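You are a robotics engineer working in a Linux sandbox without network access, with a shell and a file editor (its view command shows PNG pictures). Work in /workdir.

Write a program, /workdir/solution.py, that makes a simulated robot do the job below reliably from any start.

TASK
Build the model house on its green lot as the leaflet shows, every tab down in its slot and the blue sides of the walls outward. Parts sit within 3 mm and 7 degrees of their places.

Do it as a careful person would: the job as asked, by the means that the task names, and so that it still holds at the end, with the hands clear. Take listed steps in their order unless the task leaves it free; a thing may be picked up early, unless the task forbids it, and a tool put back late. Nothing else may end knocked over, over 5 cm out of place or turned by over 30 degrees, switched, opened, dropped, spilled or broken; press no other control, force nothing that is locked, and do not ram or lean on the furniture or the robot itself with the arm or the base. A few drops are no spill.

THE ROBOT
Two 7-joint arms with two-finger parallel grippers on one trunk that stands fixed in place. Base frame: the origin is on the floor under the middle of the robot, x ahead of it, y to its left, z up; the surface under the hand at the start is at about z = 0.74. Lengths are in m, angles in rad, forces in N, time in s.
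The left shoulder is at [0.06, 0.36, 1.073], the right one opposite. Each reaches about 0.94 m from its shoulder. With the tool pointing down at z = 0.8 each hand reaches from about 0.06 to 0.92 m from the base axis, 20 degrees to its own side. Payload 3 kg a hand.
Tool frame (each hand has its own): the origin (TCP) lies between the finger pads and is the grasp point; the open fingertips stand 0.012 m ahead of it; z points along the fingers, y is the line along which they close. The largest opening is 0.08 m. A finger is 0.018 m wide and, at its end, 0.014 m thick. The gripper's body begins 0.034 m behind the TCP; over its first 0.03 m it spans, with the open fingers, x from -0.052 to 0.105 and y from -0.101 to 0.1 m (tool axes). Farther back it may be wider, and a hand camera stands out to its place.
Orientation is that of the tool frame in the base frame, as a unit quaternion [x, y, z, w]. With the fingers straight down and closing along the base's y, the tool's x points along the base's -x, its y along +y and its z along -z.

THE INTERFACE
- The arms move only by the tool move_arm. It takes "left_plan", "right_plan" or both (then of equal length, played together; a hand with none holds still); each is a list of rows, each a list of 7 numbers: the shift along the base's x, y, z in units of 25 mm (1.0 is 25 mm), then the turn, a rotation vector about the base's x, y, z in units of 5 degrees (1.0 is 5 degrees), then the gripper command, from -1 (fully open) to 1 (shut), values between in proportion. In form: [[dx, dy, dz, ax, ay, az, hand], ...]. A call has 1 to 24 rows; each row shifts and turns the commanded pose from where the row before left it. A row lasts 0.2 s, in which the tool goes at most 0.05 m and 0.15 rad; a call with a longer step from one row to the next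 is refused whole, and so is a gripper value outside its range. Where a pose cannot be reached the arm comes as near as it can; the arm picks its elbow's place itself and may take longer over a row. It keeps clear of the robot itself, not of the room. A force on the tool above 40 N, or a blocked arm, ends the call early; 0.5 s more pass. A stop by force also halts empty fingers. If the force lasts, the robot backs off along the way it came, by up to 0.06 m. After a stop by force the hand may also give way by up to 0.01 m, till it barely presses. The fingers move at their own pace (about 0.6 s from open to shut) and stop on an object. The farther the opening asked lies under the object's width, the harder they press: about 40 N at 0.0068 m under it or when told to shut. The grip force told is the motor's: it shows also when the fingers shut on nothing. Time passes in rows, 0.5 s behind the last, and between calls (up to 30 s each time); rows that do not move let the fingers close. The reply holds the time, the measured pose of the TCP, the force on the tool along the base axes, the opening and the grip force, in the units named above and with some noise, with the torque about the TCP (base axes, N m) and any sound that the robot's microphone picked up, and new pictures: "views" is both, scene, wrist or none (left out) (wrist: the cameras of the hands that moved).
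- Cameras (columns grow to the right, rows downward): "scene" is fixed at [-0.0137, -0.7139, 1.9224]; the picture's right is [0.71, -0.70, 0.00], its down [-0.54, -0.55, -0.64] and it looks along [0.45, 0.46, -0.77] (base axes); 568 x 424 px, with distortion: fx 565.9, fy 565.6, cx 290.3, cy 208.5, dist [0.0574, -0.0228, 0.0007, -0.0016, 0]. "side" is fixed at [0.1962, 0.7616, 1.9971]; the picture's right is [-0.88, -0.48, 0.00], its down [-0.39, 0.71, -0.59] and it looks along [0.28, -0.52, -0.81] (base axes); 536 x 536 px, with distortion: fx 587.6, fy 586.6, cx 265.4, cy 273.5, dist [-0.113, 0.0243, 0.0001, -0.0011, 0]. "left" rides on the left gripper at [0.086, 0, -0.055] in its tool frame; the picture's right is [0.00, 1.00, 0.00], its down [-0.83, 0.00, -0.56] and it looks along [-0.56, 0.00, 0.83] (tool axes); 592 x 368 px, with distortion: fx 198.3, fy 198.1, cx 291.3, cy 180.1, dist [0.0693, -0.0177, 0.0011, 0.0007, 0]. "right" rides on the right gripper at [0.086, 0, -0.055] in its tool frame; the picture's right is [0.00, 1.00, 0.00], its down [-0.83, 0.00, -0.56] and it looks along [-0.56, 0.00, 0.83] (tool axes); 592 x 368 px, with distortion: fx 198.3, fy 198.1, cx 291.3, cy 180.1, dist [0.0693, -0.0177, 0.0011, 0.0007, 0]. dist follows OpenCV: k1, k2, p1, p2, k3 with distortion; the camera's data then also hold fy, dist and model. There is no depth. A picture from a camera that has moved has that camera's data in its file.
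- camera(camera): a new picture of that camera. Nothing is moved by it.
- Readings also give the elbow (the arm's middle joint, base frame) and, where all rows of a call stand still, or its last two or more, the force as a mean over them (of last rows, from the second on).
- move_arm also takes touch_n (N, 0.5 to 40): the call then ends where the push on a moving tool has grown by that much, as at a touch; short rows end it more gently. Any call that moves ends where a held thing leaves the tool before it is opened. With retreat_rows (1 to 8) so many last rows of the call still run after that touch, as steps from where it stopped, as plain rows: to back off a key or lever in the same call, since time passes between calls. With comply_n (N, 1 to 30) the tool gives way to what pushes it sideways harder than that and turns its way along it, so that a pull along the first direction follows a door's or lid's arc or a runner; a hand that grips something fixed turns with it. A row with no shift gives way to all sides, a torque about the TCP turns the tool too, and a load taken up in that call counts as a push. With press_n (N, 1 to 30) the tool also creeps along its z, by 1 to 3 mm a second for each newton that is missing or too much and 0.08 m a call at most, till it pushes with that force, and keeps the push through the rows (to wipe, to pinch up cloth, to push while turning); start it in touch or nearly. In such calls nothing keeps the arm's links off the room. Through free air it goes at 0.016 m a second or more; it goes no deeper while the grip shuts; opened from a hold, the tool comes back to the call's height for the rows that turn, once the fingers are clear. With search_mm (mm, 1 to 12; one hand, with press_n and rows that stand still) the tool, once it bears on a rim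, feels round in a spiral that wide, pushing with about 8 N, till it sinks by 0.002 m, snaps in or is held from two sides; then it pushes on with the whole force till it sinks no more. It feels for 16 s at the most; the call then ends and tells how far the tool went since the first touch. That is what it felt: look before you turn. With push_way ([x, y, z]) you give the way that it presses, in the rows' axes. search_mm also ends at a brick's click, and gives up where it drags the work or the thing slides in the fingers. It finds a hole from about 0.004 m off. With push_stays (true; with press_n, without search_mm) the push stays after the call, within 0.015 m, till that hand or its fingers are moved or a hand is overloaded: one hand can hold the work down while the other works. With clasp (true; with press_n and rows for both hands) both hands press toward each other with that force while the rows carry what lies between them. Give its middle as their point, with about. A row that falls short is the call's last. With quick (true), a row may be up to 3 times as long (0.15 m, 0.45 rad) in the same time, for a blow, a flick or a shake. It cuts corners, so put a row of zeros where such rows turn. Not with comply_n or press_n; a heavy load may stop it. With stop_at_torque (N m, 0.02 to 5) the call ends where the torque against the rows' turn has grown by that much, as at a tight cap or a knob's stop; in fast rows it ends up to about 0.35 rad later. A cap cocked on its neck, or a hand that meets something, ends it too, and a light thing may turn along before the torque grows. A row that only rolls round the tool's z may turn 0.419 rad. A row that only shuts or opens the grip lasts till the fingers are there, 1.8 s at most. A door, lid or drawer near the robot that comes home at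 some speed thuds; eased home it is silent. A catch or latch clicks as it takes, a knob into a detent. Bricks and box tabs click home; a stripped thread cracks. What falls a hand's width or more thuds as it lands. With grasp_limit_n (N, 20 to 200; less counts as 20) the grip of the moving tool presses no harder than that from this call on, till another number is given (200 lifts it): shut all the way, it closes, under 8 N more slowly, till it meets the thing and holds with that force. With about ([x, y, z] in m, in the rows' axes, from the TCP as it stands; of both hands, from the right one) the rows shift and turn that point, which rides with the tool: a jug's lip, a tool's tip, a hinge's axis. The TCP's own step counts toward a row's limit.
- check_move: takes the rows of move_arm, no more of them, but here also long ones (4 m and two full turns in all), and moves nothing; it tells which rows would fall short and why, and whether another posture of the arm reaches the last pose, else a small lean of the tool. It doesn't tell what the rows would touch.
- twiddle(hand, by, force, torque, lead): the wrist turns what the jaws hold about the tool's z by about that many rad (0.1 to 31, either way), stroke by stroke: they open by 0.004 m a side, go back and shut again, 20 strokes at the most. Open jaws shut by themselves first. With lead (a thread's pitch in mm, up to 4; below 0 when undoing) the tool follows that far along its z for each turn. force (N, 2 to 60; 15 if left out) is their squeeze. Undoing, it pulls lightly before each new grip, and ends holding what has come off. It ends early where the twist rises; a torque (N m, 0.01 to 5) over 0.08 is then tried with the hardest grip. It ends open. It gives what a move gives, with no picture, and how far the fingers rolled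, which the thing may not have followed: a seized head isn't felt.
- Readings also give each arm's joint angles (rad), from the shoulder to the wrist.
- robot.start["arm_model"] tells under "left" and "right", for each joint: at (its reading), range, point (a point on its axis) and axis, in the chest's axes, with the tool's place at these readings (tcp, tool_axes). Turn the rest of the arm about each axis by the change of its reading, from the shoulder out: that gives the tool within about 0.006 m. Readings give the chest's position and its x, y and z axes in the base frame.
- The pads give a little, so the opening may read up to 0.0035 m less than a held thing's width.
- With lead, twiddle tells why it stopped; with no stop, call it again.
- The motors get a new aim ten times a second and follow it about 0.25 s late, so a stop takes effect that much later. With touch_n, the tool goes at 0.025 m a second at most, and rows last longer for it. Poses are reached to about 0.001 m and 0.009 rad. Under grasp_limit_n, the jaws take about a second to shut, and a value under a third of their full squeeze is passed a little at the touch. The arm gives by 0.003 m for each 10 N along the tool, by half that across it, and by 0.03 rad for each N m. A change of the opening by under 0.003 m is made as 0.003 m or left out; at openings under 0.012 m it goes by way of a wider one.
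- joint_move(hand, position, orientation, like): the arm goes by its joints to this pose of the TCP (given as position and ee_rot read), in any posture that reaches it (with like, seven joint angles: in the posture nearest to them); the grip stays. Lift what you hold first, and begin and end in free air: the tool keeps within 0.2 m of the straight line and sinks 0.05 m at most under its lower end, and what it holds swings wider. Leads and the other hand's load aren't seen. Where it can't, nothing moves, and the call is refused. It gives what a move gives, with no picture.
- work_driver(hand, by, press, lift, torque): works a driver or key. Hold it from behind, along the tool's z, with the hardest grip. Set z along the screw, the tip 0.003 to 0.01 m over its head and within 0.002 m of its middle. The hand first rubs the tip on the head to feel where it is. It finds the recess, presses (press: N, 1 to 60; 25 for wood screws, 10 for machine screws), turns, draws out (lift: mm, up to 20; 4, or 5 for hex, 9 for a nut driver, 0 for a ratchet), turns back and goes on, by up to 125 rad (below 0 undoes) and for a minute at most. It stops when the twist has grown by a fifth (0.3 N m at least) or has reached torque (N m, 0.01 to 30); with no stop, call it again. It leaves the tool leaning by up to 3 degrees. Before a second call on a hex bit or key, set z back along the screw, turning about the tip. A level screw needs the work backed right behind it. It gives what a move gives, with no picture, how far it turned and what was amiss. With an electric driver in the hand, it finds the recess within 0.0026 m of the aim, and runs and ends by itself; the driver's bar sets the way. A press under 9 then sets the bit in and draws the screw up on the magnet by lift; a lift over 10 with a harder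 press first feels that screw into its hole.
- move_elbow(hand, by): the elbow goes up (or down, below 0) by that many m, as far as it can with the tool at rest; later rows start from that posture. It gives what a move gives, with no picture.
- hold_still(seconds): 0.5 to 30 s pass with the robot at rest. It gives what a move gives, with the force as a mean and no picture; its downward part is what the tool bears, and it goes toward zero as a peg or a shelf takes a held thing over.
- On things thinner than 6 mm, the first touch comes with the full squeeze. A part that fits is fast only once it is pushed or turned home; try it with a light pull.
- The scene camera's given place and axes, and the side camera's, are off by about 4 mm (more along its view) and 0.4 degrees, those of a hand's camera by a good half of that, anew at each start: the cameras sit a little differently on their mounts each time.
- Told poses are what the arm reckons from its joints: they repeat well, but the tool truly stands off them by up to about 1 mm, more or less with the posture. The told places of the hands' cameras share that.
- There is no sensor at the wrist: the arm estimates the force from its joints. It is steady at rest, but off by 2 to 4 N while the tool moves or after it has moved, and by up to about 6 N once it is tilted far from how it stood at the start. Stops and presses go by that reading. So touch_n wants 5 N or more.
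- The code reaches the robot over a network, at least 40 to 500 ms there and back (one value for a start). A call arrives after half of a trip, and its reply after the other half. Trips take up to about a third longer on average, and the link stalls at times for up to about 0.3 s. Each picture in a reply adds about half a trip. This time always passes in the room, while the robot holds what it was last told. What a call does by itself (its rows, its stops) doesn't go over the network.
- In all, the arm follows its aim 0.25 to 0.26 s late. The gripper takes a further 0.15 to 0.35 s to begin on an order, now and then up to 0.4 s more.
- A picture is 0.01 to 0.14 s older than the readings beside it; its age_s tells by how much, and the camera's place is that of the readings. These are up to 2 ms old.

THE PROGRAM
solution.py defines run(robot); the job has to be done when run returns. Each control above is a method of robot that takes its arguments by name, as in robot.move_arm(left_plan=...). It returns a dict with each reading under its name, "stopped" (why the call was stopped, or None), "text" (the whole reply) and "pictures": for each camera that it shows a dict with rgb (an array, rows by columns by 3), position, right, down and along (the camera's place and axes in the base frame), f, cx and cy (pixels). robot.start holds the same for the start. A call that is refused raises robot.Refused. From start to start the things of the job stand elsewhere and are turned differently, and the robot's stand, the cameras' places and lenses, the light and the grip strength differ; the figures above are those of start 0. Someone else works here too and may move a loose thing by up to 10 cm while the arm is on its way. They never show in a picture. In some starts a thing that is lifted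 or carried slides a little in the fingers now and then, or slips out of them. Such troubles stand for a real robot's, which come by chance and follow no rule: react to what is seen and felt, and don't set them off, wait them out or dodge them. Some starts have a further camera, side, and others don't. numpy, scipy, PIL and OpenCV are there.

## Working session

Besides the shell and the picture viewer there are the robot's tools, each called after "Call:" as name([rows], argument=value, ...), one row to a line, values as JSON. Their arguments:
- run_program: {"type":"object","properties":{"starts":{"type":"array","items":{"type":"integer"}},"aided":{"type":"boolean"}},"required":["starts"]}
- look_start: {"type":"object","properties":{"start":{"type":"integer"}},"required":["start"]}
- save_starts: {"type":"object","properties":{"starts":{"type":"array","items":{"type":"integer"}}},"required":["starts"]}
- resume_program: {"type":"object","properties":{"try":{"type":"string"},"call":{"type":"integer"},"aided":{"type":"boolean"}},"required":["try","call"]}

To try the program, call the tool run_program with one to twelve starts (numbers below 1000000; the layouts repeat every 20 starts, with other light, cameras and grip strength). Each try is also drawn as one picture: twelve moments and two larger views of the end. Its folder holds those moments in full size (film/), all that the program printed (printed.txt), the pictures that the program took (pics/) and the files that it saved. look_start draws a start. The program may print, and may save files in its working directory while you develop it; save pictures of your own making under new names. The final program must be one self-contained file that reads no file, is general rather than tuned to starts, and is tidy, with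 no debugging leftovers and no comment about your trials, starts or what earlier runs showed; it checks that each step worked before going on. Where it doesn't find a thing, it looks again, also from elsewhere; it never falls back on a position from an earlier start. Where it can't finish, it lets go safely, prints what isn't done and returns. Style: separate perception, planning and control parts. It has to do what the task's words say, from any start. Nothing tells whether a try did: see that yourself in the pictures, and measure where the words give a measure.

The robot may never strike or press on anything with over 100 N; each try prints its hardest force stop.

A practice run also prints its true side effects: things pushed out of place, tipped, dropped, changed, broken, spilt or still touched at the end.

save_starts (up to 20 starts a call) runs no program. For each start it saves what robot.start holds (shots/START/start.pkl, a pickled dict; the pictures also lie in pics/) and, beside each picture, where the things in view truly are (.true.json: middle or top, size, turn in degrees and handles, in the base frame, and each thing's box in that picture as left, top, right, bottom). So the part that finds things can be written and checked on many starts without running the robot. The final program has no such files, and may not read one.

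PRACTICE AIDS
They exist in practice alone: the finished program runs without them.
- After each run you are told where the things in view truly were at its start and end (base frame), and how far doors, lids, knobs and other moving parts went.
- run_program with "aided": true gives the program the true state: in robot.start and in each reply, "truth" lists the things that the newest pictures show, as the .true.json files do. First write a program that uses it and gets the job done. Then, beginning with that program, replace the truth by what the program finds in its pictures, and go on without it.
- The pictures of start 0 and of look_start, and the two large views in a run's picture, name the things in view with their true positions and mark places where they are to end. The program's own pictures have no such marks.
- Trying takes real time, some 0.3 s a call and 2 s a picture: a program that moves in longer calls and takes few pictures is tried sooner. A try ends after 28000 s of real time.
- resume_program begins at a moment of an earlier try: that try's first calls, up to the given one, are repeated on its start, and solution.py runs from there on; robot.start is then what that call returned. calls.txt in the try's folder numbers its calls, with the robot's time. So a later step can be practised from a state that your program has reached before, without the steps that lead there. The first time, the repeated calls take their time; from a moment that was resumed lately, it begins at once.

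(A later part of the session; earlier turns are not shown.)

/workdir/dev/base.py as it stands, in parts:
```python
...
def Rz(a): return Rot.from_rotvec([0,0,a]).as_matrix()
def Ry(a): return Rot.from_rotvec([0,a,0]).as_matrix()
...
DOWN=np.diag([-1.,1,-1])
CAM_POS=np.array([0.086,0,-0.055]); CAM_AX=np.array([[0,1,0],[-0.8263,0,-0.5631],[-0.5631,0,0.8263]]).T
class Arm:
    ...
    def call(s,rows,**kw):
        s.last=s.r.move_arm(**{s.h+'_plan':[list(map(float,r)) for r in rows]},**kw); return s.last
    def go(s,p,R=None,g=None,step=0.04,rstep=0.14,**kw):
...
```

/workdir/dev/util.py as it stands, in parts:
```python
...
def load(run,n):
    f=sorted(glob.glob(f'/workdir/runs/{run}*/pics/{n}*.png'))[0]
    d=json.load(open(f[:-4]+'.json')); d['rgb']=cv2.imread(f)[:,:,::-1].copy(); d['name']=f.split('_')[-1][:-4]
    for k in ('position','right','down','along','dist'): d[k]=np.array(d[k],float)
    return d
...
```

View /workdir/v/a.png

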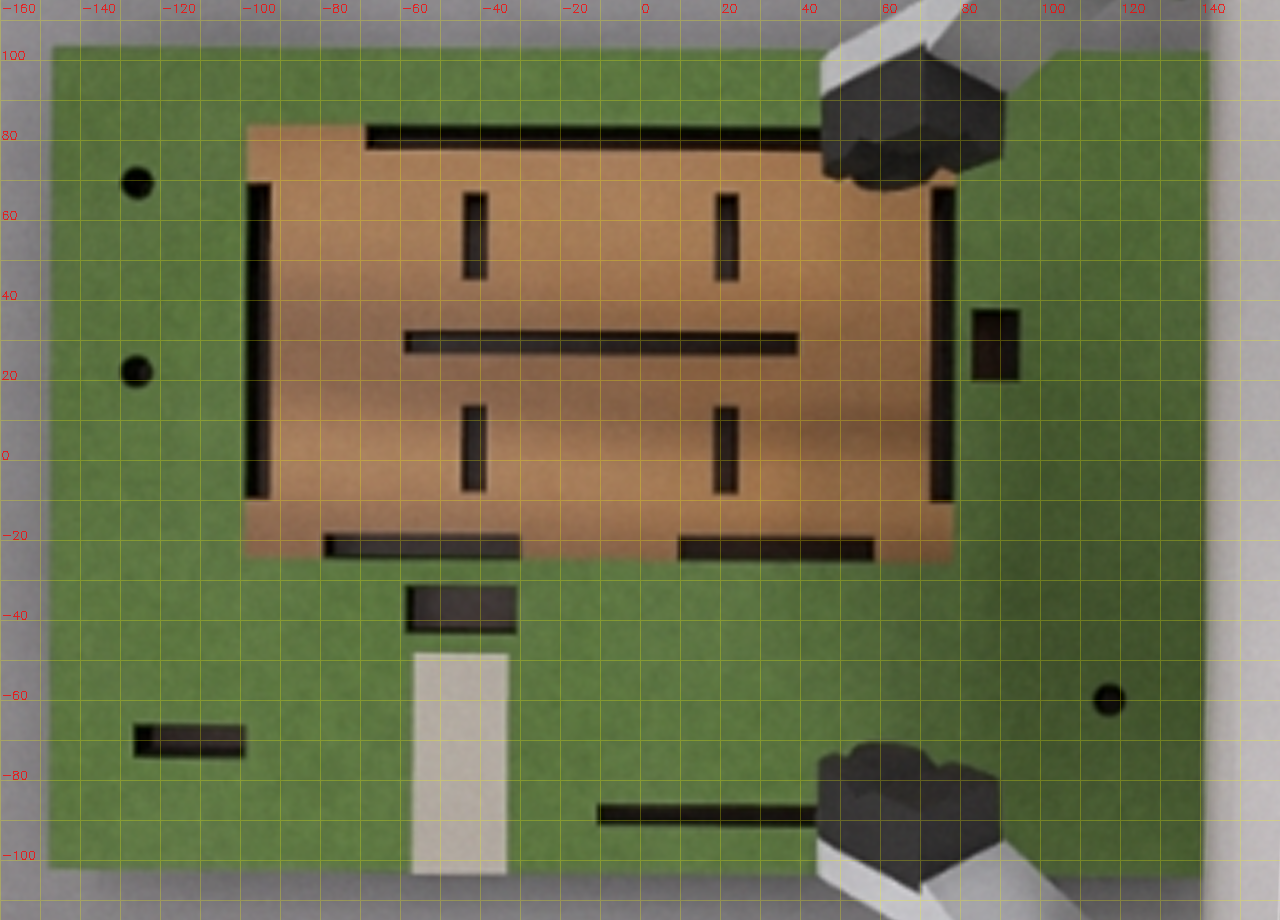

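```bash
cd /workdir; cat dev/base.py > solution.py; cat >> solution.py <<'E'
LOG=[]
def snap(A,name=None):
    r=A.r.camera(camera=name or A.h)
    LOG.append((dict((k,v) for k,v in A.last.items() if k not in('pictures','truth','text')),r['pictures']))
def lookat(A,target,dist,yaw,pitch):
    R=Rz(np.radians(yaw))@Ry(-np.radians(pitch-34.27))@DOWN
    ax=R@CAM_AX
    cam=np.array(target)-dist*(ax[:,2]*np.cos(0.25)-ax[:,1]*np.sin(0.25))
    p=cam-R@CAM_POS
    A.go(p,R); e=np.linalg.norm(A.p-p)
    A.call([[0,0,0,0,0,0,A.g]])
    print('look',A.h,yaw,pitch,round(e,4),np.round(A.p-p,4),round(np.degrees(Rot.from_matrix(R@A.R.T).magnitude()),2), A.last[A.h+'_joint angles'])
    snap(A)
def run(robot):
    L=Arm(robot,'left'); R=Arm(robot,'right')
    T={t['name']:t for t in robot.start['truth']}
    c=np.array(T['model lot']['centre']); c[2]=0.76
    r=R.go([0.45,-0.45,1.1]); L.last=r
    for A,B,s in ((L,R,1),(R,L,-1)):
        for yaw,pitch,d in [(0,20,.3),(0,34,.22),(0,10,.18),(0,50,.27),(45,34,.22),(90,34,.24),(90,15,.2),(45,15,.26),(-45,34,.22),(-90,34,.24),(-90,15,.2),(-45,15,.26)]:
            lookat(A,c,d,yaw,pitch)
        B.last=A.go([0.45,0.45*s,1.1],DOWN)
    # row semantics
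    for i in range(4):
        R.call([[0,0,0,0,0,0,-1]]); print(R.p,R.last['right_ee_rot'],R.last['t'])
    for i in range(4):
        R.call([[0.01,0,0,0,0,0.01,-1]]); print(R.p,R.last['right_ee_rot'],R.last['t'])
    for i in range(3):
        R.call([[1.9,0,0,0,0,0,-1]]*3); print(R.p,R.last['right_ee_rot'],R.last['t'])
        R.call([[-1.9,0,0,0,0,0,-1]]*3); print(R.p,R.last['right_ee_rot'],R.last['t'])
    # hand pictures: left looks at right
    L.last=R.last
    L.go([0.55,0.12,1.0],Rz(np.radians(-90))@Ry(-np.radians(50))@DOWN)
    R.last=L.last
    for yaw,g in ((0,-1),(90,-1),(90,0.4),(45,1),(-90,1)):
        R.go([0.55,-0.14,0.92],Rz(np.radians(yaw))@DOWN,g)
        R.call([[0,0,0,0,0,0,g]]*2)
        print(R.last['right_gripper_width'])
        snap(R,'left'); snap(R)
    pickle.dump(LOG,open('log.pkl','wb'))
E
```

```text
(no output)
```

Call:
run_program(starts=[0,1,4], aided=true)

```text
start 0: the program ran to its end; ended at 125 s after 110 calls; force stops 0; side effects: none; picture: runs/005_start0/film.png
truly, at the start (base frame, m): model lot middle [0.566, 0.073, 0.751], turned 12.0 degrees; notched hall wall middle [0.737, 0.303, 0.778], turned 21.0 degrees; cross wall middle [0.724, 0.335, 0.778], turned 21.0 degrees; cross wall middle [0.712, 0.366, 0.778], turned 21.0 degrees; window wall middle [0.7, 0.398, 0.779], turned 21.0 degrees; door wall middle [0.687, 0.43, 0.779], turned 21.0 degrees; gable wall middle [0.675, 0.461, 0.793], turned 21.0 degrees; gable wall middle [0.663, 0.493, 0.793], turned 21.0 degrees; picket fence middle [0.65, 0.525, 0.764], turned 21.0 degrees; model chimney middle [0.565, -0.16, 0.804], turned -90.0 degrees; model porch middle [0.75, -0.354, 0.766], turned 148.0 degrees; model cypress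 middle [0.515, -0.456, 0.753], turned -166.0 degrees; model cypress middle [0.651, -0.486, 0.753], turned 153.0 degrees; model cherry tree middle [0.412, -0.135, 0.774], turned -26.0 degrees; model yard sign middle [0.711, -0.412, 0.768], turned 180.0 degrees; model roof middle [0.731, -0.217, 0.764], turned 6.0 degrees
truly, at the end (base frame, m): model lot middle [0.566, 0.073, 0.751], turned 12.0 degrees; notched hall wall middle [0.737, 0.303, 0.778], turned 21.0 degrees; cross wall middle [0.724, 0.335, 0.778], turned 21.0 degrees; cross wall middle [0.712, 0.366, 0.778], turned 21.0 degrees; window wall middle [0.7, 0.398, 0.779], turned 21.0 degrees; door wall middle [0.687, 0.43, 0.779], turned 21.0 degrees; gable wall middle [0.675, 0.461, 0.793], turned 21.0 degrees; gable wall middle [0.663, 0.493, 0.793], turned 21.0 degrees; picket fence middle [0.65, 0.525, 0.764], turned 21.0 degrees; model chimney middle [0.565, -0.16, 0.804], turned -90.0 degrees; model porch middle [0.75, -0.354, 0.766], turned 148.0 degrees; model cypress middle [0.515, -0.456, 0.753], turned -166.0 degrees; model cypress middle [0.651, -0.486, 0.753], turned 153.0 degrees; model cherry tree middle [0.412, -0.135, 0.774], turned -26.0 degrees; model yard sign middle [0.711, -0.412, 0.768], turned 180.0 degrees; model roof middle [0.731, -0.217, 0.764], turned 6.0 degrees
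07 0.0006] 0.35 [0.237, 0.356, 0.291, 2.044, -0.138, 0.768, -0.176]
look left -90 34 0.0012 [ 0.     -0.0004 -0.0006] 0.42 [0.122, 0.309, 0.414, 2.079, -0.18, 0.78, -0.923]
look left -90 15 0.0009 [ 0.     -0.0005  0.0001] 0.2 [0.398, 0.574, 0.311, 1.765, -0.487, 1.103, -0.607]
look left -45 15 0.0011 [ 0.0005 -0.0004  0.0001] 0.06 [0.382, 0.628, 0.232, 1.475, -0.202, 1.393, -0.12]
look right 0 20 0.0021 [-0.0006 -0.0007  0.0004] 0.18 [0.433, 0.696, 0.286, 1.271, -0.028, 1.389, 0.681]
look right 0 34 0.0013 [-0.0004  0.0001  0.0003] 0.41 [0.49, 0.572, 0.237, 1.693, -0.155, 0.899, 0.784]
look right 0 10 0.0009 [ 0.0008 -0.0002 -0.0007] 0.59 [0.456, 1.136, 0.271, 0.826, -0.01, 1.55, 0.623]
look right 0 50 0.0006 [-0.0008  0.      0.0009] 0.42 [0.649, 0.291, 0.152, 2.07, -0.401, 0.625, 1.098]
look right 45 34 0.0004 [ 0.0006 -0.0002 -0.0004] 0.55 [0.421, 0.595, 0.337, 1.679, -0.241, 0.908, 0.061]
look right 90 34 0.0008 [-0.0003  0.0006 -0.0007] 0.22 [0.302, 0.569, 0.48, 1.707, -0.316, 0.942, -0.663]
look right 90 15 0.0003 [ 0.     -0.0002  0.0004] 0.27 [0.613, 0.913, 0.346, 1.178, -0.497, 1.388, -0.538]
look right 45 15 0.0008 [ 0.0004  0.0001 -0.0004] 0.19 [0.627, 1.124, 0.269, 0.606, -0.246, 1.77, -0.007]
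look right -45 34 0.0008 [-0.0001  0.      0.0008] 0.22 [0.607, 0.536, 0.093, 1.737, -0.056, 0.871, 1.51]
look right -90 34 0.0002 [-0.0001  0.0001 -0.0003] 0.38 [1.134, 0.553, -0.497, 1.74, 0.321, 0.93, 2.072]
look right -90 15 0.0012 [-0.0002 -0.0004 -0.0002] 0.33 [0.897, 0.464, -0.3, 2.019, 0.756, 0.602, 1.599]
look right -45 15 0.0008 [-0.0003 -0.0002 -0.0005] 0.41 [0.726, 0.579, -0.227, 1.595, 0.506, 1.127, 1.061]
[ 0.4499 -0.4499  1.1001] [-0.003, 1.0, 0.001, 0.001] 85.5
[ 0.45   -0.4499  1.1001] [-0.003, 1.0, 0.001, 0.001] 86.4
[ 0.45   -0.4499  1.1001] [-0.003, 1.0, 0.001, 0.001] 87.2
[ 0.45   -0.4499  1.1001] [-0.003, 1.0, 0.001, 0.001] 88.1
[ 0.45   -0.4499  1.1001] [-0.003, 1.0, 0.001, 0.001] 89.0
[ 0.4506 -0.4493  1.0999] [-0.003, 1.0, 0.001, 0.001] 89.8
[ 0.4506 -0.4494  1.0999] [-0.003, 1.0, 0.001, 0.001] 90.7
[ 0.4506 -0.4494  1.0999] [-0.003, 1.0, 0.001, 0.001] 91.6
[ 0.593  -0.4497  1.1007] [-0.003, 1.0, 0.002, -0.001] 92.8
[ 0.4508 -0.4488  1.1002] [-0.003, 1.0, 0.0, 0.005] 94.1
[ 0.5929 -0.4507  1.1003] [-0.004, 1.0, 0.001, 0.003] 96.1
[ 0.4508 -0.4497  1.1006] [-0.004, 1.0, 0.001, 0.003] 98.2
[ 0.5933 -0.4493  1.1007] [-0.003, 1.0, 0.002, 0.0] 99.5
[ 0.4509 -0.4495  1.0999] [-0.003, 1.0, 0.0, 0.005] 100.8
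0.0799
0.0799
0.0241
0.0
0.0

start 1: the program ran to its end; ended at 145 s after 110 calls; force stops 0; side effects: none; picture: runs/005_start1/film.png
truly, at the start (base frame, m): model lot middle [0.676, 0.004, 0.751], turned -81.0 degrees; notched hall wall middle [0.612, 0.215, 0.778], turned -6.0 degrees; cross wall middle [0.615, 0.249, 0.778], turned -6.0 degrees; cross wall middle [0.619, 0.283, 0.778], turned -6.0 degrees; window wall middle [0.622, 0.316, 0.779], turned -6.0 degrees; door wall middle [0.626, 0.35, 0.779], turned -6.0 degrees; gable wall middle [0.629, 0.384, 0.793], turned -6.0 degrees; gable wall middle [0.633, 0.418, 0.793], turned -6.0 degrees; picket fence middle [0.636, 0.452, 0.764], turned -6.0 degrees; model chimney middle [0.588, -0.212, 0.804], turned -94.0 degrees; model porch middle [0.792, -0.51, 0.766], turned -103.0 degrees; model cypress middle [0.468, -0.096, 0.753], turned -25.0 degrees; model cypress middle [0.654, -0.282, 0.753], turned 121.0 degrees; model cherry tree middle [0.471, -0.261, 0.774], turned -151.0 degrees; model yard sign middle [0.49, -0.453, 0.768], turned -26.0 degrees; model roof middle [0.765, -0.298, 0.764], turned -106.0 degrees
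truly, at the end (base frame, m): model lot middle [0.676, 0.004, 0.751], turned -81.0 degrees; notched hall wall middle [0.612, 0.215, 0.778], turned -6.0 degrees; cross wall middle [0.615, 0.249, 0.778], turned -6.0 degrees; cross wall middle [0.619, 0.283, 0.778], turned -6.0 degrees; window wall middle [0.622, 0.316, 0.779], turned -6.0 degrees; door wall middle [0.626, 0.35, 0.779], turned -6.0 degrees; gable wall middle [0.629, 0.384, 0.793], turned -6.0 degrees; gable wall middle [0.633, 0.418, 0.793], turned -6.0 degrees; picket fence middle [0.636, 0.452, 0.764], turned -6.0 degrees; model chimney middle [0.588, -0.212, 0.804], turned -94.0 degrees; model porch middle [0.792, -0.51, 0.766], turned -103.0 degrees; model cypress middle [0.468, -0.096, 0.753], turned -25.0 degrees; model cypress middle [0.654, -0.282, 0.753], turned 121.0 degrees; model cherry tree middle [0.471, -0.261, 0.774], turned -151.0 degrees; model yard sign middle [0.49, -0.453, 0.768], turned -26.0 degrees; model roof middle [0.765, -0.298, 0.764], turned -106.0 degrees
37, 0.283, 1.421, -0.227, 1.025, -0.136]
look left -90 34 0.0009 [ 0.      0.0008 -0.0005] 0.25 [0.202, 0.698, 0.422, 1.478, -0.318, 1.031, -0.867]
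look left -90 15 0.0008 [ 0.0005 -0.0004  0.0003] 0.37 [0.52, 1.047, 0.276, 0.923, -0.497, 1.438, -0.759]
look left -45 15 0.0522 [-0.0304 -0.0118 -0.0405] 30.62 [0.585, 1.264, 0.199, 0.456, -0.391, 1.703, -0.648]
look right 0 20 0.0022 [-0.0019 -0.0015 -0.0005] 0.26 [0.4, 1.133, 0.257, 0.482, -0.11, 1.759, 0.531]
look right 0 34 0.0018 [0.0012 0.001  0.0006] 0.46 [0.396, 0.737, 0.173, 1.401, -0.129, 1.025, 0.585]
look right 0 10 0.0308 [-0.0216  0.0007  0.0226] 9.57 [0.41, 1.239, 0.187, 0.555, -0.058, 1.581, 0.499]
look right 0 50 0.0011 [-0.0003  0.     -0.0006] 0.27 [0.513, 0.393, 0.091, 1.927, -0.319, 0.618, 0.833]
look right 45 34 0.0006 [-0.0004 -0.0002  0.0008] 0.11 [0.321, 0.744, 0.288, 1.41, -0.227, 1.025, -0.131]
look right 90 34 0.0009 [0.0006 0.0003 0.    ] 0.18 [0.197, 0.723, 0.454, 1.445, -0.346, 1.054, -0.846]
look right 90 15 0.0004 [ 0.     -0.0001 -0.0002] 0.24 [0.525, 1.075, 0.297, 0.88, -0.522, 1.459, -0.747]
look right 45 15 0.0564 [-0.0323  0.0132 -0.0446] 33.39 [0.607, 1.265, 0.161, 0.463, -0.363, 1.679, -0.682]
look right -45 34 0.0018 [ 0.0008 -0.001  -0.0012] 0.28 [0.583, 0.698, -0.087, 1.463, 0.077, 0.986, 1.26]
look right -90 34 0.0007 [-0.0006  0.0003  0.0004] 0.29 [0.707, 0.658, -0.225, 1.494, 0.166, 1.002, 2.005]
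look right -90 15 0.0012 [-0.0002 -0.0002 -0.0006] 0.37 [0.454, 0.602, -0.049, 1.754, 0.52, 0.717, 1.607]
look right -45 15 0.0006 [ 0.0006 -0.      0.    ] 0.35 [0.351, 0.82, 0.042, 1.164, 0.288, 1.307, 1.066]
[ 0.4495 -0.4501  1.1002] [-0.001, 1.0, 0.001, -0.001] 99.3
[ 0.4495 -0.4501  1.1001] [-0.001, 1.0, 0.001, -0.002] 100.3
[ 0.4495 -0.4501  1.1001] [-0.001, 1.0, 0.001, -0.002] 101.3
[ 0.4495 -0.4501  1.1001] [-0.001, 1.0, 0.001, -0.002] 102.3
[ 0.4495 -0.4501  1.1001] [-0.001, 1.0, 0.001, -0.002] 103.2
[ 0.4495 -0.4501  1.1001] [-0.001, 1.0, 0.001, -0.002] 104.2
[ 0.4495 -0.4501  1.1001] [-0.001, 1.0, 0.001, -0.002] 105.3
[ 0.4507 -0.4497  1.1001] [-0.001, 1.0, 0.001, -0.002] 106.3
[ 0.5923 -0.45    1.0999] [-0.001, 1.0, 0.001, -0.003] 107.7
[ 0.4501 -0.4505  1.1001] [-0.001, 1.0, 0.001, 0.0] 109.2
[ 0.5931 -0.4497  1.1001] [-0.002, 1.0, 0.001, -0.004] 110.6
[ 0.4498 -0.45    1.0993] [-0.001, 1.0, 0.001, 0.001] 112.0
[ 0.5913 -0.451   1.1008] [-0.001, 1.0, 0.001, -0.001] 114.2
[ 0.4491 -0.4512  1.1003] [-0.001, 1.0, 0.001, 0.001] 115.5
0.0799
0.0799
0.0241
0.0
0.0

start 4: the program ran to its end; ended at 117 s after 110 calls; force stops 0; side effects: none; picture: runs/005_start4/film.png
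truly, at the start (base frame, m): model lot middle [0.622, 0.037, 0.751], turned -176.0 degrees; notched hall wall middle [0.547, 0.268, 0.778], turned 8.0 degrees; cross wall middle [0.542, 0.302, 0.778], turned 8.0 degrees; cross wall middle [0.537, 0.335, 0.778], turned 8.0 degrees; window wall middle [0.533, 0.369, 0.779], turned 8.0 degrees; door wall middle [0.528, 0.403, 0.779], turned 8.0 degrees; gable wall middle [0.523, 0.436, 0.793], turned 8.0 degrees; gable wall middle [0.518, 0.47, 0.793], turned 8.0 degrees; picket fence middle [0.513, 0.503, 0.764], turned 8.0 degrees; model chimney middle [0.574, -0.145, 0.804], turned -89.0 degrees; model porch middle [0.757, -0.113, 0.766], turned 163.0 degrees; model cypress middle [0.617, -0.508, 0.753], turned 136.0 degrees; model cypress middle [0.479, -0.253, 0.753], turned 75.0 degrees; model cherry tree middle [0.397, -0.487, 0.774], turned 61.0 degrees; model yard sign middle [0.402, -0.372, 0.768], turned 39.0 degrees; model roof middle [0.778, -0.3, 0.764], turned 76.0 degrees
truly, at the end (base frame, m): model lot middle [0.622, 0.037, 0.751], turned -176.0 degrees; notched hall wall middle [0.547, 0.268, 0.778], turned 8.0 degrees; cross wall middle [0.542, 0.302, 0.778], turned 8.0 degrees; cross wall middle [0.537, 0.335, 0.778], turned 8.0 degrees; window wall middle [0.533, 0.369, 0.779], turned 8.0 degrees; door wall middle [0.528, 0.403, 0.779], turned 8.0 degrees; gable wall middle [0.523, 0.436, 0.793], turned 8.0 degrees; gable wall middle [0.518, 0.47, 0.793], turned 8.0 degrees; picket fence middle [0.513, 0.503, 0.764], turned 8.0 degrees; model chimney middle [0.574, -0.145, 0.804], turned -89.0 degrees; model porch middle [0.757, -0.113, 0.766], turned 163.0 degrees; model cypress middle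 [0.617, -0.508, 0.753], turned 136.0 degrees; model cypress middle [0.479, -0.253, 0.753], turned 75.0 degrees; model cherry tree middle [0.397, -0.487, 0.774], turned 61.0 degrees; model yard sign middle [0.402, -0.372, 0.768], turned 39.0 degrees; model roof middle [0.778, -0.3, 0.764], turned 76.0 degrees

look left -45 34 0.0016 [-0.0004 -0.0014 -0.0007] 0.21 [0.291, 0.536, 0.267, 1.758, -0.178, 0.881, -0.15]
look left -90 34 0.0002 [0.0001 0.0003 0.0001] 0.44 [0.166, 0.494, 0.407, 1.801, -0.253, 0.892, -0.887]
look left -90 15 0.0011 [-0.0003  0.0005  0.0005] 0.42 [0.45, 0.766, 0.284, 1.429, -0.48, 1.234, -0.663]
look left -45 15 0.0007 [-0.0003 -0.0002 -0.0006] 0.56 [0.454, 0.915, 0.202, 0.977, -0.222, 1.6, -0.155]
look right 0 20 0.0014 [ 0.0011  0.0006 -0.0004] 0.09 [0.459, 0.827, 0.152, 1.025, 0.023, 1.508, 0.571]
look right 0 34 0.0007 [-0.0006  0.0004  0.0007] 0.29 [0.517, 0.627, 0.108, 1.583, -0.079, 0.937, 0.653]
look right 0 10 0.0105 [-0.0084 -0.0017  0.007 ] 2.85 [0.464, 1.283, 0.161, 0.511, 0.035, 1.676, 0.531]
look right 0 50 0.0012 [-0.0012  0.0004 -0.0006] 0.19 [0.67, 0.332, 0.023, 2.016, -0.321, 0.607, 0.941]
look right 45 34 0.0013 [ 0.0005 -0.0004  0.0002] 0.14 [0.426, 0.649, 0.236, 1.562, -0.171, 0.956, -0.072]
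look right 90 34 0.0004 [-0.0004 -0.0001  0.0001] 0.17 [0.311, 0.613, 0.377, 1.604, -0.265, 0.976, -0.796]
look right 90 15 0.0007 [ 0.0003 -0.0003  0.0006] 0.21 [0.597, 0.955, 0.248, 1.084, -0.449, 1.386, -0.66]
look right 45 15 0.0265 [-0.0162  0.0053 -0.0201] 15.27 [0.628, 1.223, 0.202, 0.466, -0.302, 1.772, -0.337]
look right -45 34 0.0009 [-0.0003  0.0002 -0.0004] 0.19 [0.632, 0.602, -0.04, 1.625, 0.035, 0.913, 1.365]
look right -90 34 0.0012 [ 0.0008 -0.0005  0.0004] 0.19 [0.831, 0.578, -0.264, 1.635, 0.18, 0.951, 2.075]
look right -90 15 0.0012 [-0.0005  0.0016 -0.001 ] 0.18 [0.574, 0.517, -0.073, 1.908, 0.581, 0.628, 1.627]
look right -45 15 0.0017 [-0.0008 -0.0011  0.0007] 0.24 [0.452, 0.667, 0.002, 1.428, 0.339, 1.183, 1.086]
[ 0.4506 -0.4492  1.1   ] [0.0, 1.0, 0.0, -0.003] 79.7
[ 0.4507 -0.4492  1.1   ] [0.0, 1.0, 0.0, -0.003] 81.2
[ 0.4507 -0.4492  1.1   ] [0.0, 1.0, 0.0, -0.003] 82.0
[ 0.4507 -0.4492  1.1   ] [0.0, 1.0, 0.0, -0.003] 82.8
[ 0.4507 -0.4492  1.1   ] [0.0, 1.0, 0.0, -0.003] 83.5
[ 0.4507 -0.4492  1.1   ] [0.0, 1.0, 0.0, -0.003] 84.3
[ 0.4519 -0.4499  1.1001] [0.001, 1.0, 0.0, -0.003] 85.1
[ 0.4518 -0.4498  1.1   ] [0.001, 1.0, 0.0, -0.003] 85.8
[ 0.5943 -0.4491  1.1005] [0.0, 1.0, 0.0, -0.004] 87.0
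[ 0.451  -0.4495  1.099 ] [0.001, 1.0, -0.001, 0.0] 88.2
[ 0.5945 -0.4497  1.1003] [0.001, 1.0, 0.0, -0.004] 89.4
[ 0.4521 -0.4497  1.1   ] [0.0, 1.0, 0.0, -0.003] 91.3
[ 0.5946 -0.4494  1.1003] [0.001, 1.0, 0.0, -0.004] 92.5
[ 0.4522 -0.4495  1.0988] [0.0, 1.0, -0.001, 0.0] 93.6
0.0799
0.0799
0.0244
0.0
0.0
```

```bash
cd /workdir/runs; ls; ls -la --time-style=full-iso 005*/ 006*/ 007*/ | grep log.pkl; cat 005*/printed.txt
```

```text
002_start1
003_start0
004_start0
005_start0
005_start1
005_start4
-rw-r--r-- 1 agent agent 22271953 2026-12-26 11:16:43.751780084 +0000 log.pkl
-rw-r--r-- 1 agent agent 22271953 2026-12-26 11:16:55.319780572 +0000 log.pkl
-rw-r--r-- 1 agent agent 22271953 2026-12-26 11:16:37.491779820 +0000 log.pkl
look left 0 20 0.0011 [-0.0002 -0.0002 -0.0002] 0.26 [0.318, 0.422, 0.157, 1.688, 0.052, 1.258, 0.45]
look left 0 34 0.0011 [ 0.0001 -0.0005  0.0007] 0.24 [0.377, 0.342, 0.133, 2.049, -0.066, 0.763, 0.552]
look left 0 10 0.0009 [ 0.0001  0.0004 -0.0009] 0.54 [0.297, 0.789, 0.157, 1.431, 0.058, 1.314, 0.398]
look left 0 50 0.0006 [-0.      0.      0.0003] 0.41 [0.478, 0.051, 0.099, 2.424, -0.337, 0.457, 0.864]
look left 45 34 0.0004 [0.0003 0.0003 0.0002] 0.3 [0.44, 0.321, 0.056, 2.082, -0.021, 0.744, 1.3]
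look left 90 34 0.0007 [-0.0005 -0.0003 -0.0002] 0.33 [0.548, 0.272, -0.042, 2.1, 0.023, 0.768, 2.058]
look left 90 15 0.0006 [ 0.0003  0.0003 -0.0003] 0.42 [0.284, 0.291, 0.101, 2.265, 0.574, 0.531, 1.464]
look left 45 15 0.0009 [-0.0008 -0.0001  0.    ] 0.4 [0.22, 0.389, 0.133, 1.881, 0.298, 1.047, 0.958]
look left -45 34 0.001 [0.0004 0.0007 0.0006] 0.35 [0.237, 0.356, 0.291, 2.044, -0.138, 0.768, -0.176]
look left -90 34 0.0012 [ 0.     -0.0004 -0.0006] 0.42 [0.122, 0.309, 0.414, 2.079, -0.18, 0.78, -0.923]
look left -90 15 0.0009 [ 0.     -0.0005  0.0001] 0.2 [0.398, 0.574, 0.311, 1.765, -0.487, 1.103, -0.607]
look left -45 15 0.0011 [ 0.0005 -0.0004  0.0001] 0.06 [0.382, 0.628, 0.232, 1.475, -0.202, 1.393, -0.12]
look right 0 20 0.0021 [-0.0006 -0.0007  0.0004] 0.18 [0.433, 0.696, 0.286, 1.271, -0.028, 1.389, 0.681]
look right 0 34 0.0013 [-0.0004  0.0001  0.0003] 0.41 [0.49, 0.572, 0.237, 1.693, -0.155, 0.899, 0.784]
look right 0 10 0.0009 [ 0.0008 -0.0002 -0.0007] 0.59 [0.456, 1.136, 0.271, 0.826, -0.01, 1.55, 0.623]
look right 0 50 0.0006 [-0.0008  0.      0.0009] 0.42 [0.649, 0.291, 0.152, 2.07, -0.401, 0.625, 1.098]
look right 45 34 0.0004 [ 0.0006 -0.0002 -0.0004] 0.55 [0.421, 0.595, 0.337, 1.679, -0.241, 0.908, 0.061]
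look right 90 34 0.0008 [-0.0003  0.0006 -0.0007] 0.22 [0.302, 0.569, 0.48, 1.707, -0.316, 0.942, -0.663]
look right 90 15 0.0003 [ 0.     -0.0002  0.0004] 0.27 [0.613, 0.913, 0.346, 1.178, -0.497, 1.388, -0.538]
look right 45 15 0.0008 [ 0.0004  0.0001 -0.0004] 0.19 [0.627, 1.124, 0.269, 0.606, -0.246, 1.77, -0.007]
look right -45 34 0.0008 [-0.0001  0.      0.0008] 0.22 [0.607, 0.536, 0.093, 1.737, -0.056, 0.871, 1.51]
look right -90 34 0.0002 [-0.0001  0.0001 -0.0003] 0.38 [1.134, 0.553, -0.497, 1.74, 0.321, 0.93, 2.072]
look right -90 15 0.0012 [-0.0002 -0.0004 -0.0002] 0.33 [0.897, 0.464, -0.3, 2.019, 0.756, 0.602, 1.599]
look right -45 15 0.0008 [-0.0003 -0.0002 -0.0005] 0.41 [0.726, 0.579, -0.227, 1.595, 0.506, 1.127, 1.061]
[ 0.4499 -0.4499  1.1001] [-0.003, 1.0, 0.001, 0.001] 85.5
[ 0.45   -0.4499  1.1001] [-0.003, 1.0, 0.001, 0.001] 86.4
[ 0.45   -0.4499  1.1001] [-0.003, 1.0, 0.001, 0.001] 87.2
[ 0.45   -0.4499  1.1001] [-0.003, 1.0, 0.001, 0.001] 88.1
[ 0.45   -0.4499  1.1001] [-0.003, 1.0, 0.001, 0.001] 89.0
[ 0.4506 -0.4493  1.0999] [-0.003, 1.0, 0.001, 0.001] 89.8
[ 0.4506 -0.4494  1.0999] [-0.003, 1.0, 0.001, 0.001] 90.7
[ 0.4506 -0.4494  1.0999] [-0.003, 1.0, 0.001, 0.001] 91.6
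[ 0.593  -0.4497  1.1007] [-0.003, 1.0, 0.002, -0.001] 92.8
[ 0.4508 -0.4488  1.1002] [-0.003, 1.0, 0.0, 0.005] 94.1
[ 0.5929 -0.4507  1.1003] [-0.004, 1.0, 0.001, 0.003] 96.1
[ 0.4508 -0.4497  1.1006] [-0.004, 1.0, 0.001, 0.003] 98.2
[ 0.5933 -0.4493  1.1007] [-0.003, 1.0, 0.002, 0.0] 99.5
[ 0.4509 -0.4495  1.0999] [-0.003, 1.0, 0.0, 0.005] 100.8
0.0799
0.0799
0.0241
0.0
0.0
look left 0 20 0.0009 [0.0004 0.0006 0.0009] 0.32 [0.398, 1.065, 0.19, 0.599, -0.049, 1.705, 0.513]
look left 0 34 0.0001 [-0.0002  0.0001 -0.0004] 0.49 [0.387, 0.71, 0.166, 1.449, -0.12, 0.993, 0.572]
look left 0 10 0.0291 [-0.0212 -0.0001  0.0202] 8.4 [0.41, 1.295, 0.182, 0.456, -0.051, 1.644, 0.483]
look left 0 50 0.0011 [ 0.0003  0.0005 -0.0005] 0.26 [0.522, 0.38, 0.068, 1.948, -0.311, 0.602, 0.822]
look left 45 34 0.0006 [-0.0001 -0.0001  0.0006] 0.08 [0.496, 0.679, 0.016, 1.489, -0.007, 0.974, 1.295]
look left 90 34 0.0007 [ 0.0004  0.0002 -0.0005] 0.36 [0.613, 0.641, -0.122, 1.511, 0.094, 0.993, 2.03]
look left 90 15 0.0002 [0.     0.     0.0005] 0.46 [0.358, 0.59, 0.051, 1.777, 0.44, 0.686, 1.642]
look left 45 15 0.0004 [ 0.     -0.0005 -0.0003] 0.25 [0.279, 0.81, 0.138, 1.192, 0.216, 1.288, 1.093]
look left -45 34 0.0014 [ 0.0009 -0.0008  0.0003] 0.25 [0.316, 0.737, 0.283, 1.421, -0.227, 1.025, -0.136]
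look left -90 34 0.0009 [ 0.      0.0008 -0.0005] 0.25 [0.202, 0.698, 0.422, 1.478, -0.318, 1.031, -0.867]
look left -90 15 0.0008 [ 0.0005 -0.0004  0.0003] 0.37 [0.52, 1.047, 0.276, 0.923, -0.497, 1.438, -0.759]
look left -45 15 0.0522 [-0.0304 -0.0118 -0.0405] 30.62 [0.585, 1.264, 0.199, 0.456, -0.391, 1.703, -0.648]
look right 0 20 0.0022 [-0.0019 -0.0015 -0.0005] 0.26 [0.4, 1.133, 0.257, 0.482, -0.11, 1.759, 0.531]
look right 0 34 0.0018 [0.0012 0.001  0.0006] 0.46 [0.396, 0.737, 0.173, 1.401, -0.129, 1.025, 0.585]
look right 0 10 0.0308 [-0.0216  0.0007  0.0226] 9.57 [0.41, 1.239, 0.187, 0.555, -0.058, 1.581, 0.499]
look right 0 50 0.0011 [-0.0003  0.     -0.0006] 0.27 [0.513, 0.393, 0.091, 1.927, -0.319, 0.618, 0.833]
look right 45 34 0.0006 [-0.0004 -0.0002  0.0008] 0.11 [0.321, 0.744, 0.288, 1.41, -0.227, 1.025, -0.131]
look right 90 34 0.0009 [0.0006 0.0003 0.    ] 0.18 [0.197, 0.723, 0.454, 1.445, -0.346, 1.054, -0.846]
look right 90 15 0.0004 [ 0.     -0.0001 -0.0002] 0.24 [0.525, 1.075, 0.297, 0.88, -0.522, 1.459, -0.747]
look right 45 15 0.0564 [-0.0323  0.0132 -0.0446] 33.39 [0.607, 1.265, 0.161, 0.463, -0.363, 1.679, -0.682]
look right -45 34 0.0018 [ 0.0008 -0.001  -0.0012] 0.28 [0.583, 0.698, -0.087, 1.463, 0.077, 0.986, 1.26]
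look right -90 34 0.0007 [-0.0006  0.0003  0.0004] 0.29 [0.707, 0.658, -0.225, 1.494, 0.166, 1.002, 2.005]
look right -90 15 0.0012 [-0.0002 -0.0002 -0.0006] 0.37 [0.454, 0.602, -0.049, 1.754, 0.52, 0.717, 1.607]
look right -45 15 0.0006 [ 0.0006 -0.      0.    ] 0.35 [0.351, 0.82, 0.042, 1.164, 0.288, 1.307, 1.066]
[ 0.4495 -0.4501  1.1002] [-0.001, 1.0, 0.001, -0.001] 99.3
[ 0.4495 -0.4501  1.1001] [-0.001, 1.0, 0.001, -0.002] 100.3
[ 0.4495 -0.4501  1.1001] [-0.001, 1.0, 0.001, -0.002] 101.3
[ 0.4495 -0.4501  1.1001] [-0.001, 1.0, 0.001, -0.002] 102.3
[ 0.4495 -0.4501  1.1001] [-0.001, 1.0, 0.001, -0.002] 103.2
[ 0.4495 -0.4501  1.1001] [-0.001, 1.0, 0.001, -0.002] 104.2
[ 0.4495 -0.4501  1.1001] [-0.001, 1.0, 0.001, -0.002] 105.3
[ 0.4507 -0.4497  1.1001] [-0.001, 1.0, 0.001, -0.002] 106.3
[ 0.5923 -0.45    1.0999] [-0.001, 1.0, 0.001, -0.003] 107.7
[ 0.4501 -0.4505  1.1001] [-0.001, 1.0, 0.001, 0.0] 109.2
[ 0.5931 -0.4497  1.1001] [-0.002, 1.0, 0.001, -0.004] 110.6
[ 0.4498 -0.45    1.0993] [-0.001, 1.0, 0.001, 0.001] 112.0
[ 0.5913 -0.451   1.1008] [-0.001, 1.0, 0.001, -0.001] 114.2
[ 0.4491 -0.4512  1.1003] [-0.001, 1.0, 0.001, 0.001] 115.5
0.0799
0.0799
0.0241
0.0
0.0
look left 0 20 0.0004 [-0.0002 -0.0001  0.0002] 0.27 [0.358, 0.649, 0.145, 1.321, 0.026, 1.395, 0.478]
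look left 0 34 0.0012 [0.0003 0.0007 0.0006] 0.4 [0.41, 0.517, 0.113, 1.766, -0.068, 0.871, 0.55]
look left 0 10 0.0006 [ 0.     -0.0002 -0.0004] 0.3 [0.347, 1.084, 0.15, 0.895, 0.045, 1.548, 0.431]
look left 0 50 0.0003 [ 0.0002 -0.0003  0.    ] 0.15 [0.55, 0.22, 0.037, 2.189, -0.312, 0.524, 0.838]
look left 45 34 0.0006 [-0.0002 -0.0001 -0.0004] 0.1 [0.508, 0.492, -0.005, 1.806, 0.01, 0.845, 1.283]
look left 90 34 0.0007 [0.0007 0.0001 0.0004] 0.17 [0.635, 0.45, -0.134, 1.824, 0.082, 0.869, 2.033]
look left 90 15 0.0012 [-0.0004  0.0003  0.0004] 0.3 [0.356, 0.435, 0.042, 2.033, 0.527, 0.604, 1.541]
look left 45 15 0.0014 [ 0.0003  0.0006 -0.0007] 0.25 [0.276, 0.578, 0.101, 1.581, 0.272, 1.143, 1.016]
look left -45 34 0.0016 [-0.0004 -0.0014 -0.0007] 0.21 [0.291, 0.536, 0.267, 1.758, -0.178, 0.881, -0.15]
look left -90 34 0.0002 [0.0001 0.0003 0.0001] 0.44 [0.166, 0.494, 0.407, 1.801, -0.253, 0.892, -0.887]
look left -90 15 0.0011 [-0.0003  0.0005  0.0005] 0.42 [0.45, 0.766, 0.284, 1.429, -0.48, 1.234, -0.663]
look left -45 15 0.0007 [-0.0003 -0.0002 -0.0006] 0.56 [0.454, 0.915, 0.202, 0.977, -0.222, 1.6, -0.155]
look right 0 20 0.0014 [ 0.0011  0.0006 -0.0004] 0.09 [0.459, 0.827, 0.152, 1.025, 0.023, 1.508, 0.571]
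look right 0 34 0.0007 [-0.0006  0.0004  0.0007] 0.29 [0.517, 0.627, 0.108, 1.583, -0.079, 0.937, 0.653]
look right 0 10 0.0105 [-0.0084 -0.0017  0.007 ] 2.85 [0.464, 1.283, 0.161, 0.511, 0.035, 1.676, 0.531]
look right 0 50 0.0012 [-0.0012  0.0004 -0.0006] 0.19 [0.67, 0.332, 0.023, 2.016, -0.321, 0.607, 0.941]
look right 45 34 0.0013 [ 0.0005 -0.0004  0.0002] 0.14 [0.426, 0.649, 0.236, 1.562, -0.171, 0.956, -0.072]
look right 90 34 0.0004 [-0.0004 -0.0001  0.0001] 0.17 [0.311, 0.613, 0.377, 1.604, -0.265, 0.976, -0.796]
look right 90 15 0.0007 [ 0.0003 -0.0003  0.0006] 0.21 [0.597, 0.955, 0.248, 1.084, -0.449, 1.386, -0.66]
look right 45 15 0.0265 [-0.0162  0.0053 -0.0201] 15.27 [0.628, 1.223, 0.202, 0.466, -0.302, 1.772, -0.337]
look right -45 34 0.0009 [-0.0003  0.0002 -0.0004] 0.19 [0.632, 0.602, -0.04, 1.625, 0.035, 0.913, 1.365]
look right -90 34 0.0012 [ 0.0008 -0.0005  0.0004] 0.19 [0.831, 0.578, -0.264, 1.635, 0.18, 0.951, 2.075]
look right -90 15 0.0012 [-0.0005  0.0016 -0.001 ] 0.18 [0.574, 0.517, -0.073, 1.908, 0.581, 0.628, 1.627]
look right -45 15 0.0017 [-0.0008 -0.0011  0.0007] 0.24 [0.452, 0.667, 0.002, 1.428, 0.339, 1.183, 1.086]
[ 0.4506 -0.4492  1.1   ] [0.0, 1.0, 0.0, -0.003] 79.7
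[ 0.4507 -0.4492  1.1   ] [0.0, 1.0, 0.0, -0.003] 81.2
[ 0.4507 -0.4492  1.1   ] [0.0, 1.0, 0.0, -0.003] 82.0
[ 0.4507 -0.4492  1.1   ] [0.0, 1.0, 0.0, -0.003] 82.8
[ 0.4507 -0.4492  1.1   ] [0.0, 1.0, 0.0, -0.003] 83.5
[ 0.4507 -0.4492  1.1   ] [0.0, 1.0, 0.0, -0.003] 84.3
[ 0.4519 -0.4499  1.1001] [0.001, 1.0, 0.0, -0.003] 85.1
[ 0.4518 -0.4498  1.1   ] [0.001, 1.0, 0.0, -0.003] 85.8
[ 0.5943 -0.4491  1.1005] [0.0, 1.0, 0.0, -0.004] 87.0
[ 0.451  -0.4495  1.099 ] [0.001, 1.0, -0.001, 0.0] 88.2
[ 0.5945 -0.4497  1.1003] [0.001, 1.0, 0.0, -0.004] 89.4
[ 0.4521 -0.4497  1.1   ] [0.0, 1.0, 0.0, -0.003] 91.3
[ 0.5946 -0.4494  1.1003] [0.001, 1.0, 0.0, -0.004] 92.5
[ 0.4522 -0.4495  1.0988] [0.0, 1.0, -0.001, 0.0] 93.6
0.0799
0.0799
0.0244
0.0
0.0ls: cannot access '006*/': No such file or directory
ls: cannot access '007*/': No such file or directory
```

```bash
cd /workdir; python3 - <<'E'
import pickle,cv2,numpy as np
L=pickle.load(open('runs/005_start0/log.pkl','rb'))
ims=[list(L[i][1].values())[0]['rgb'][::-1,::-1,::-1] for i in (24,26,28,30,29,31)]
cv2.imwrite('v/a.png',cv2.resize(np.vstack([np.hstack(ims[i:i+2]) for i in (0,2,4)]),None,fx=1.3,fy=1.3,interpolation=cv2.INTER_CUBIC))
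E
```

```text
(no output)
```

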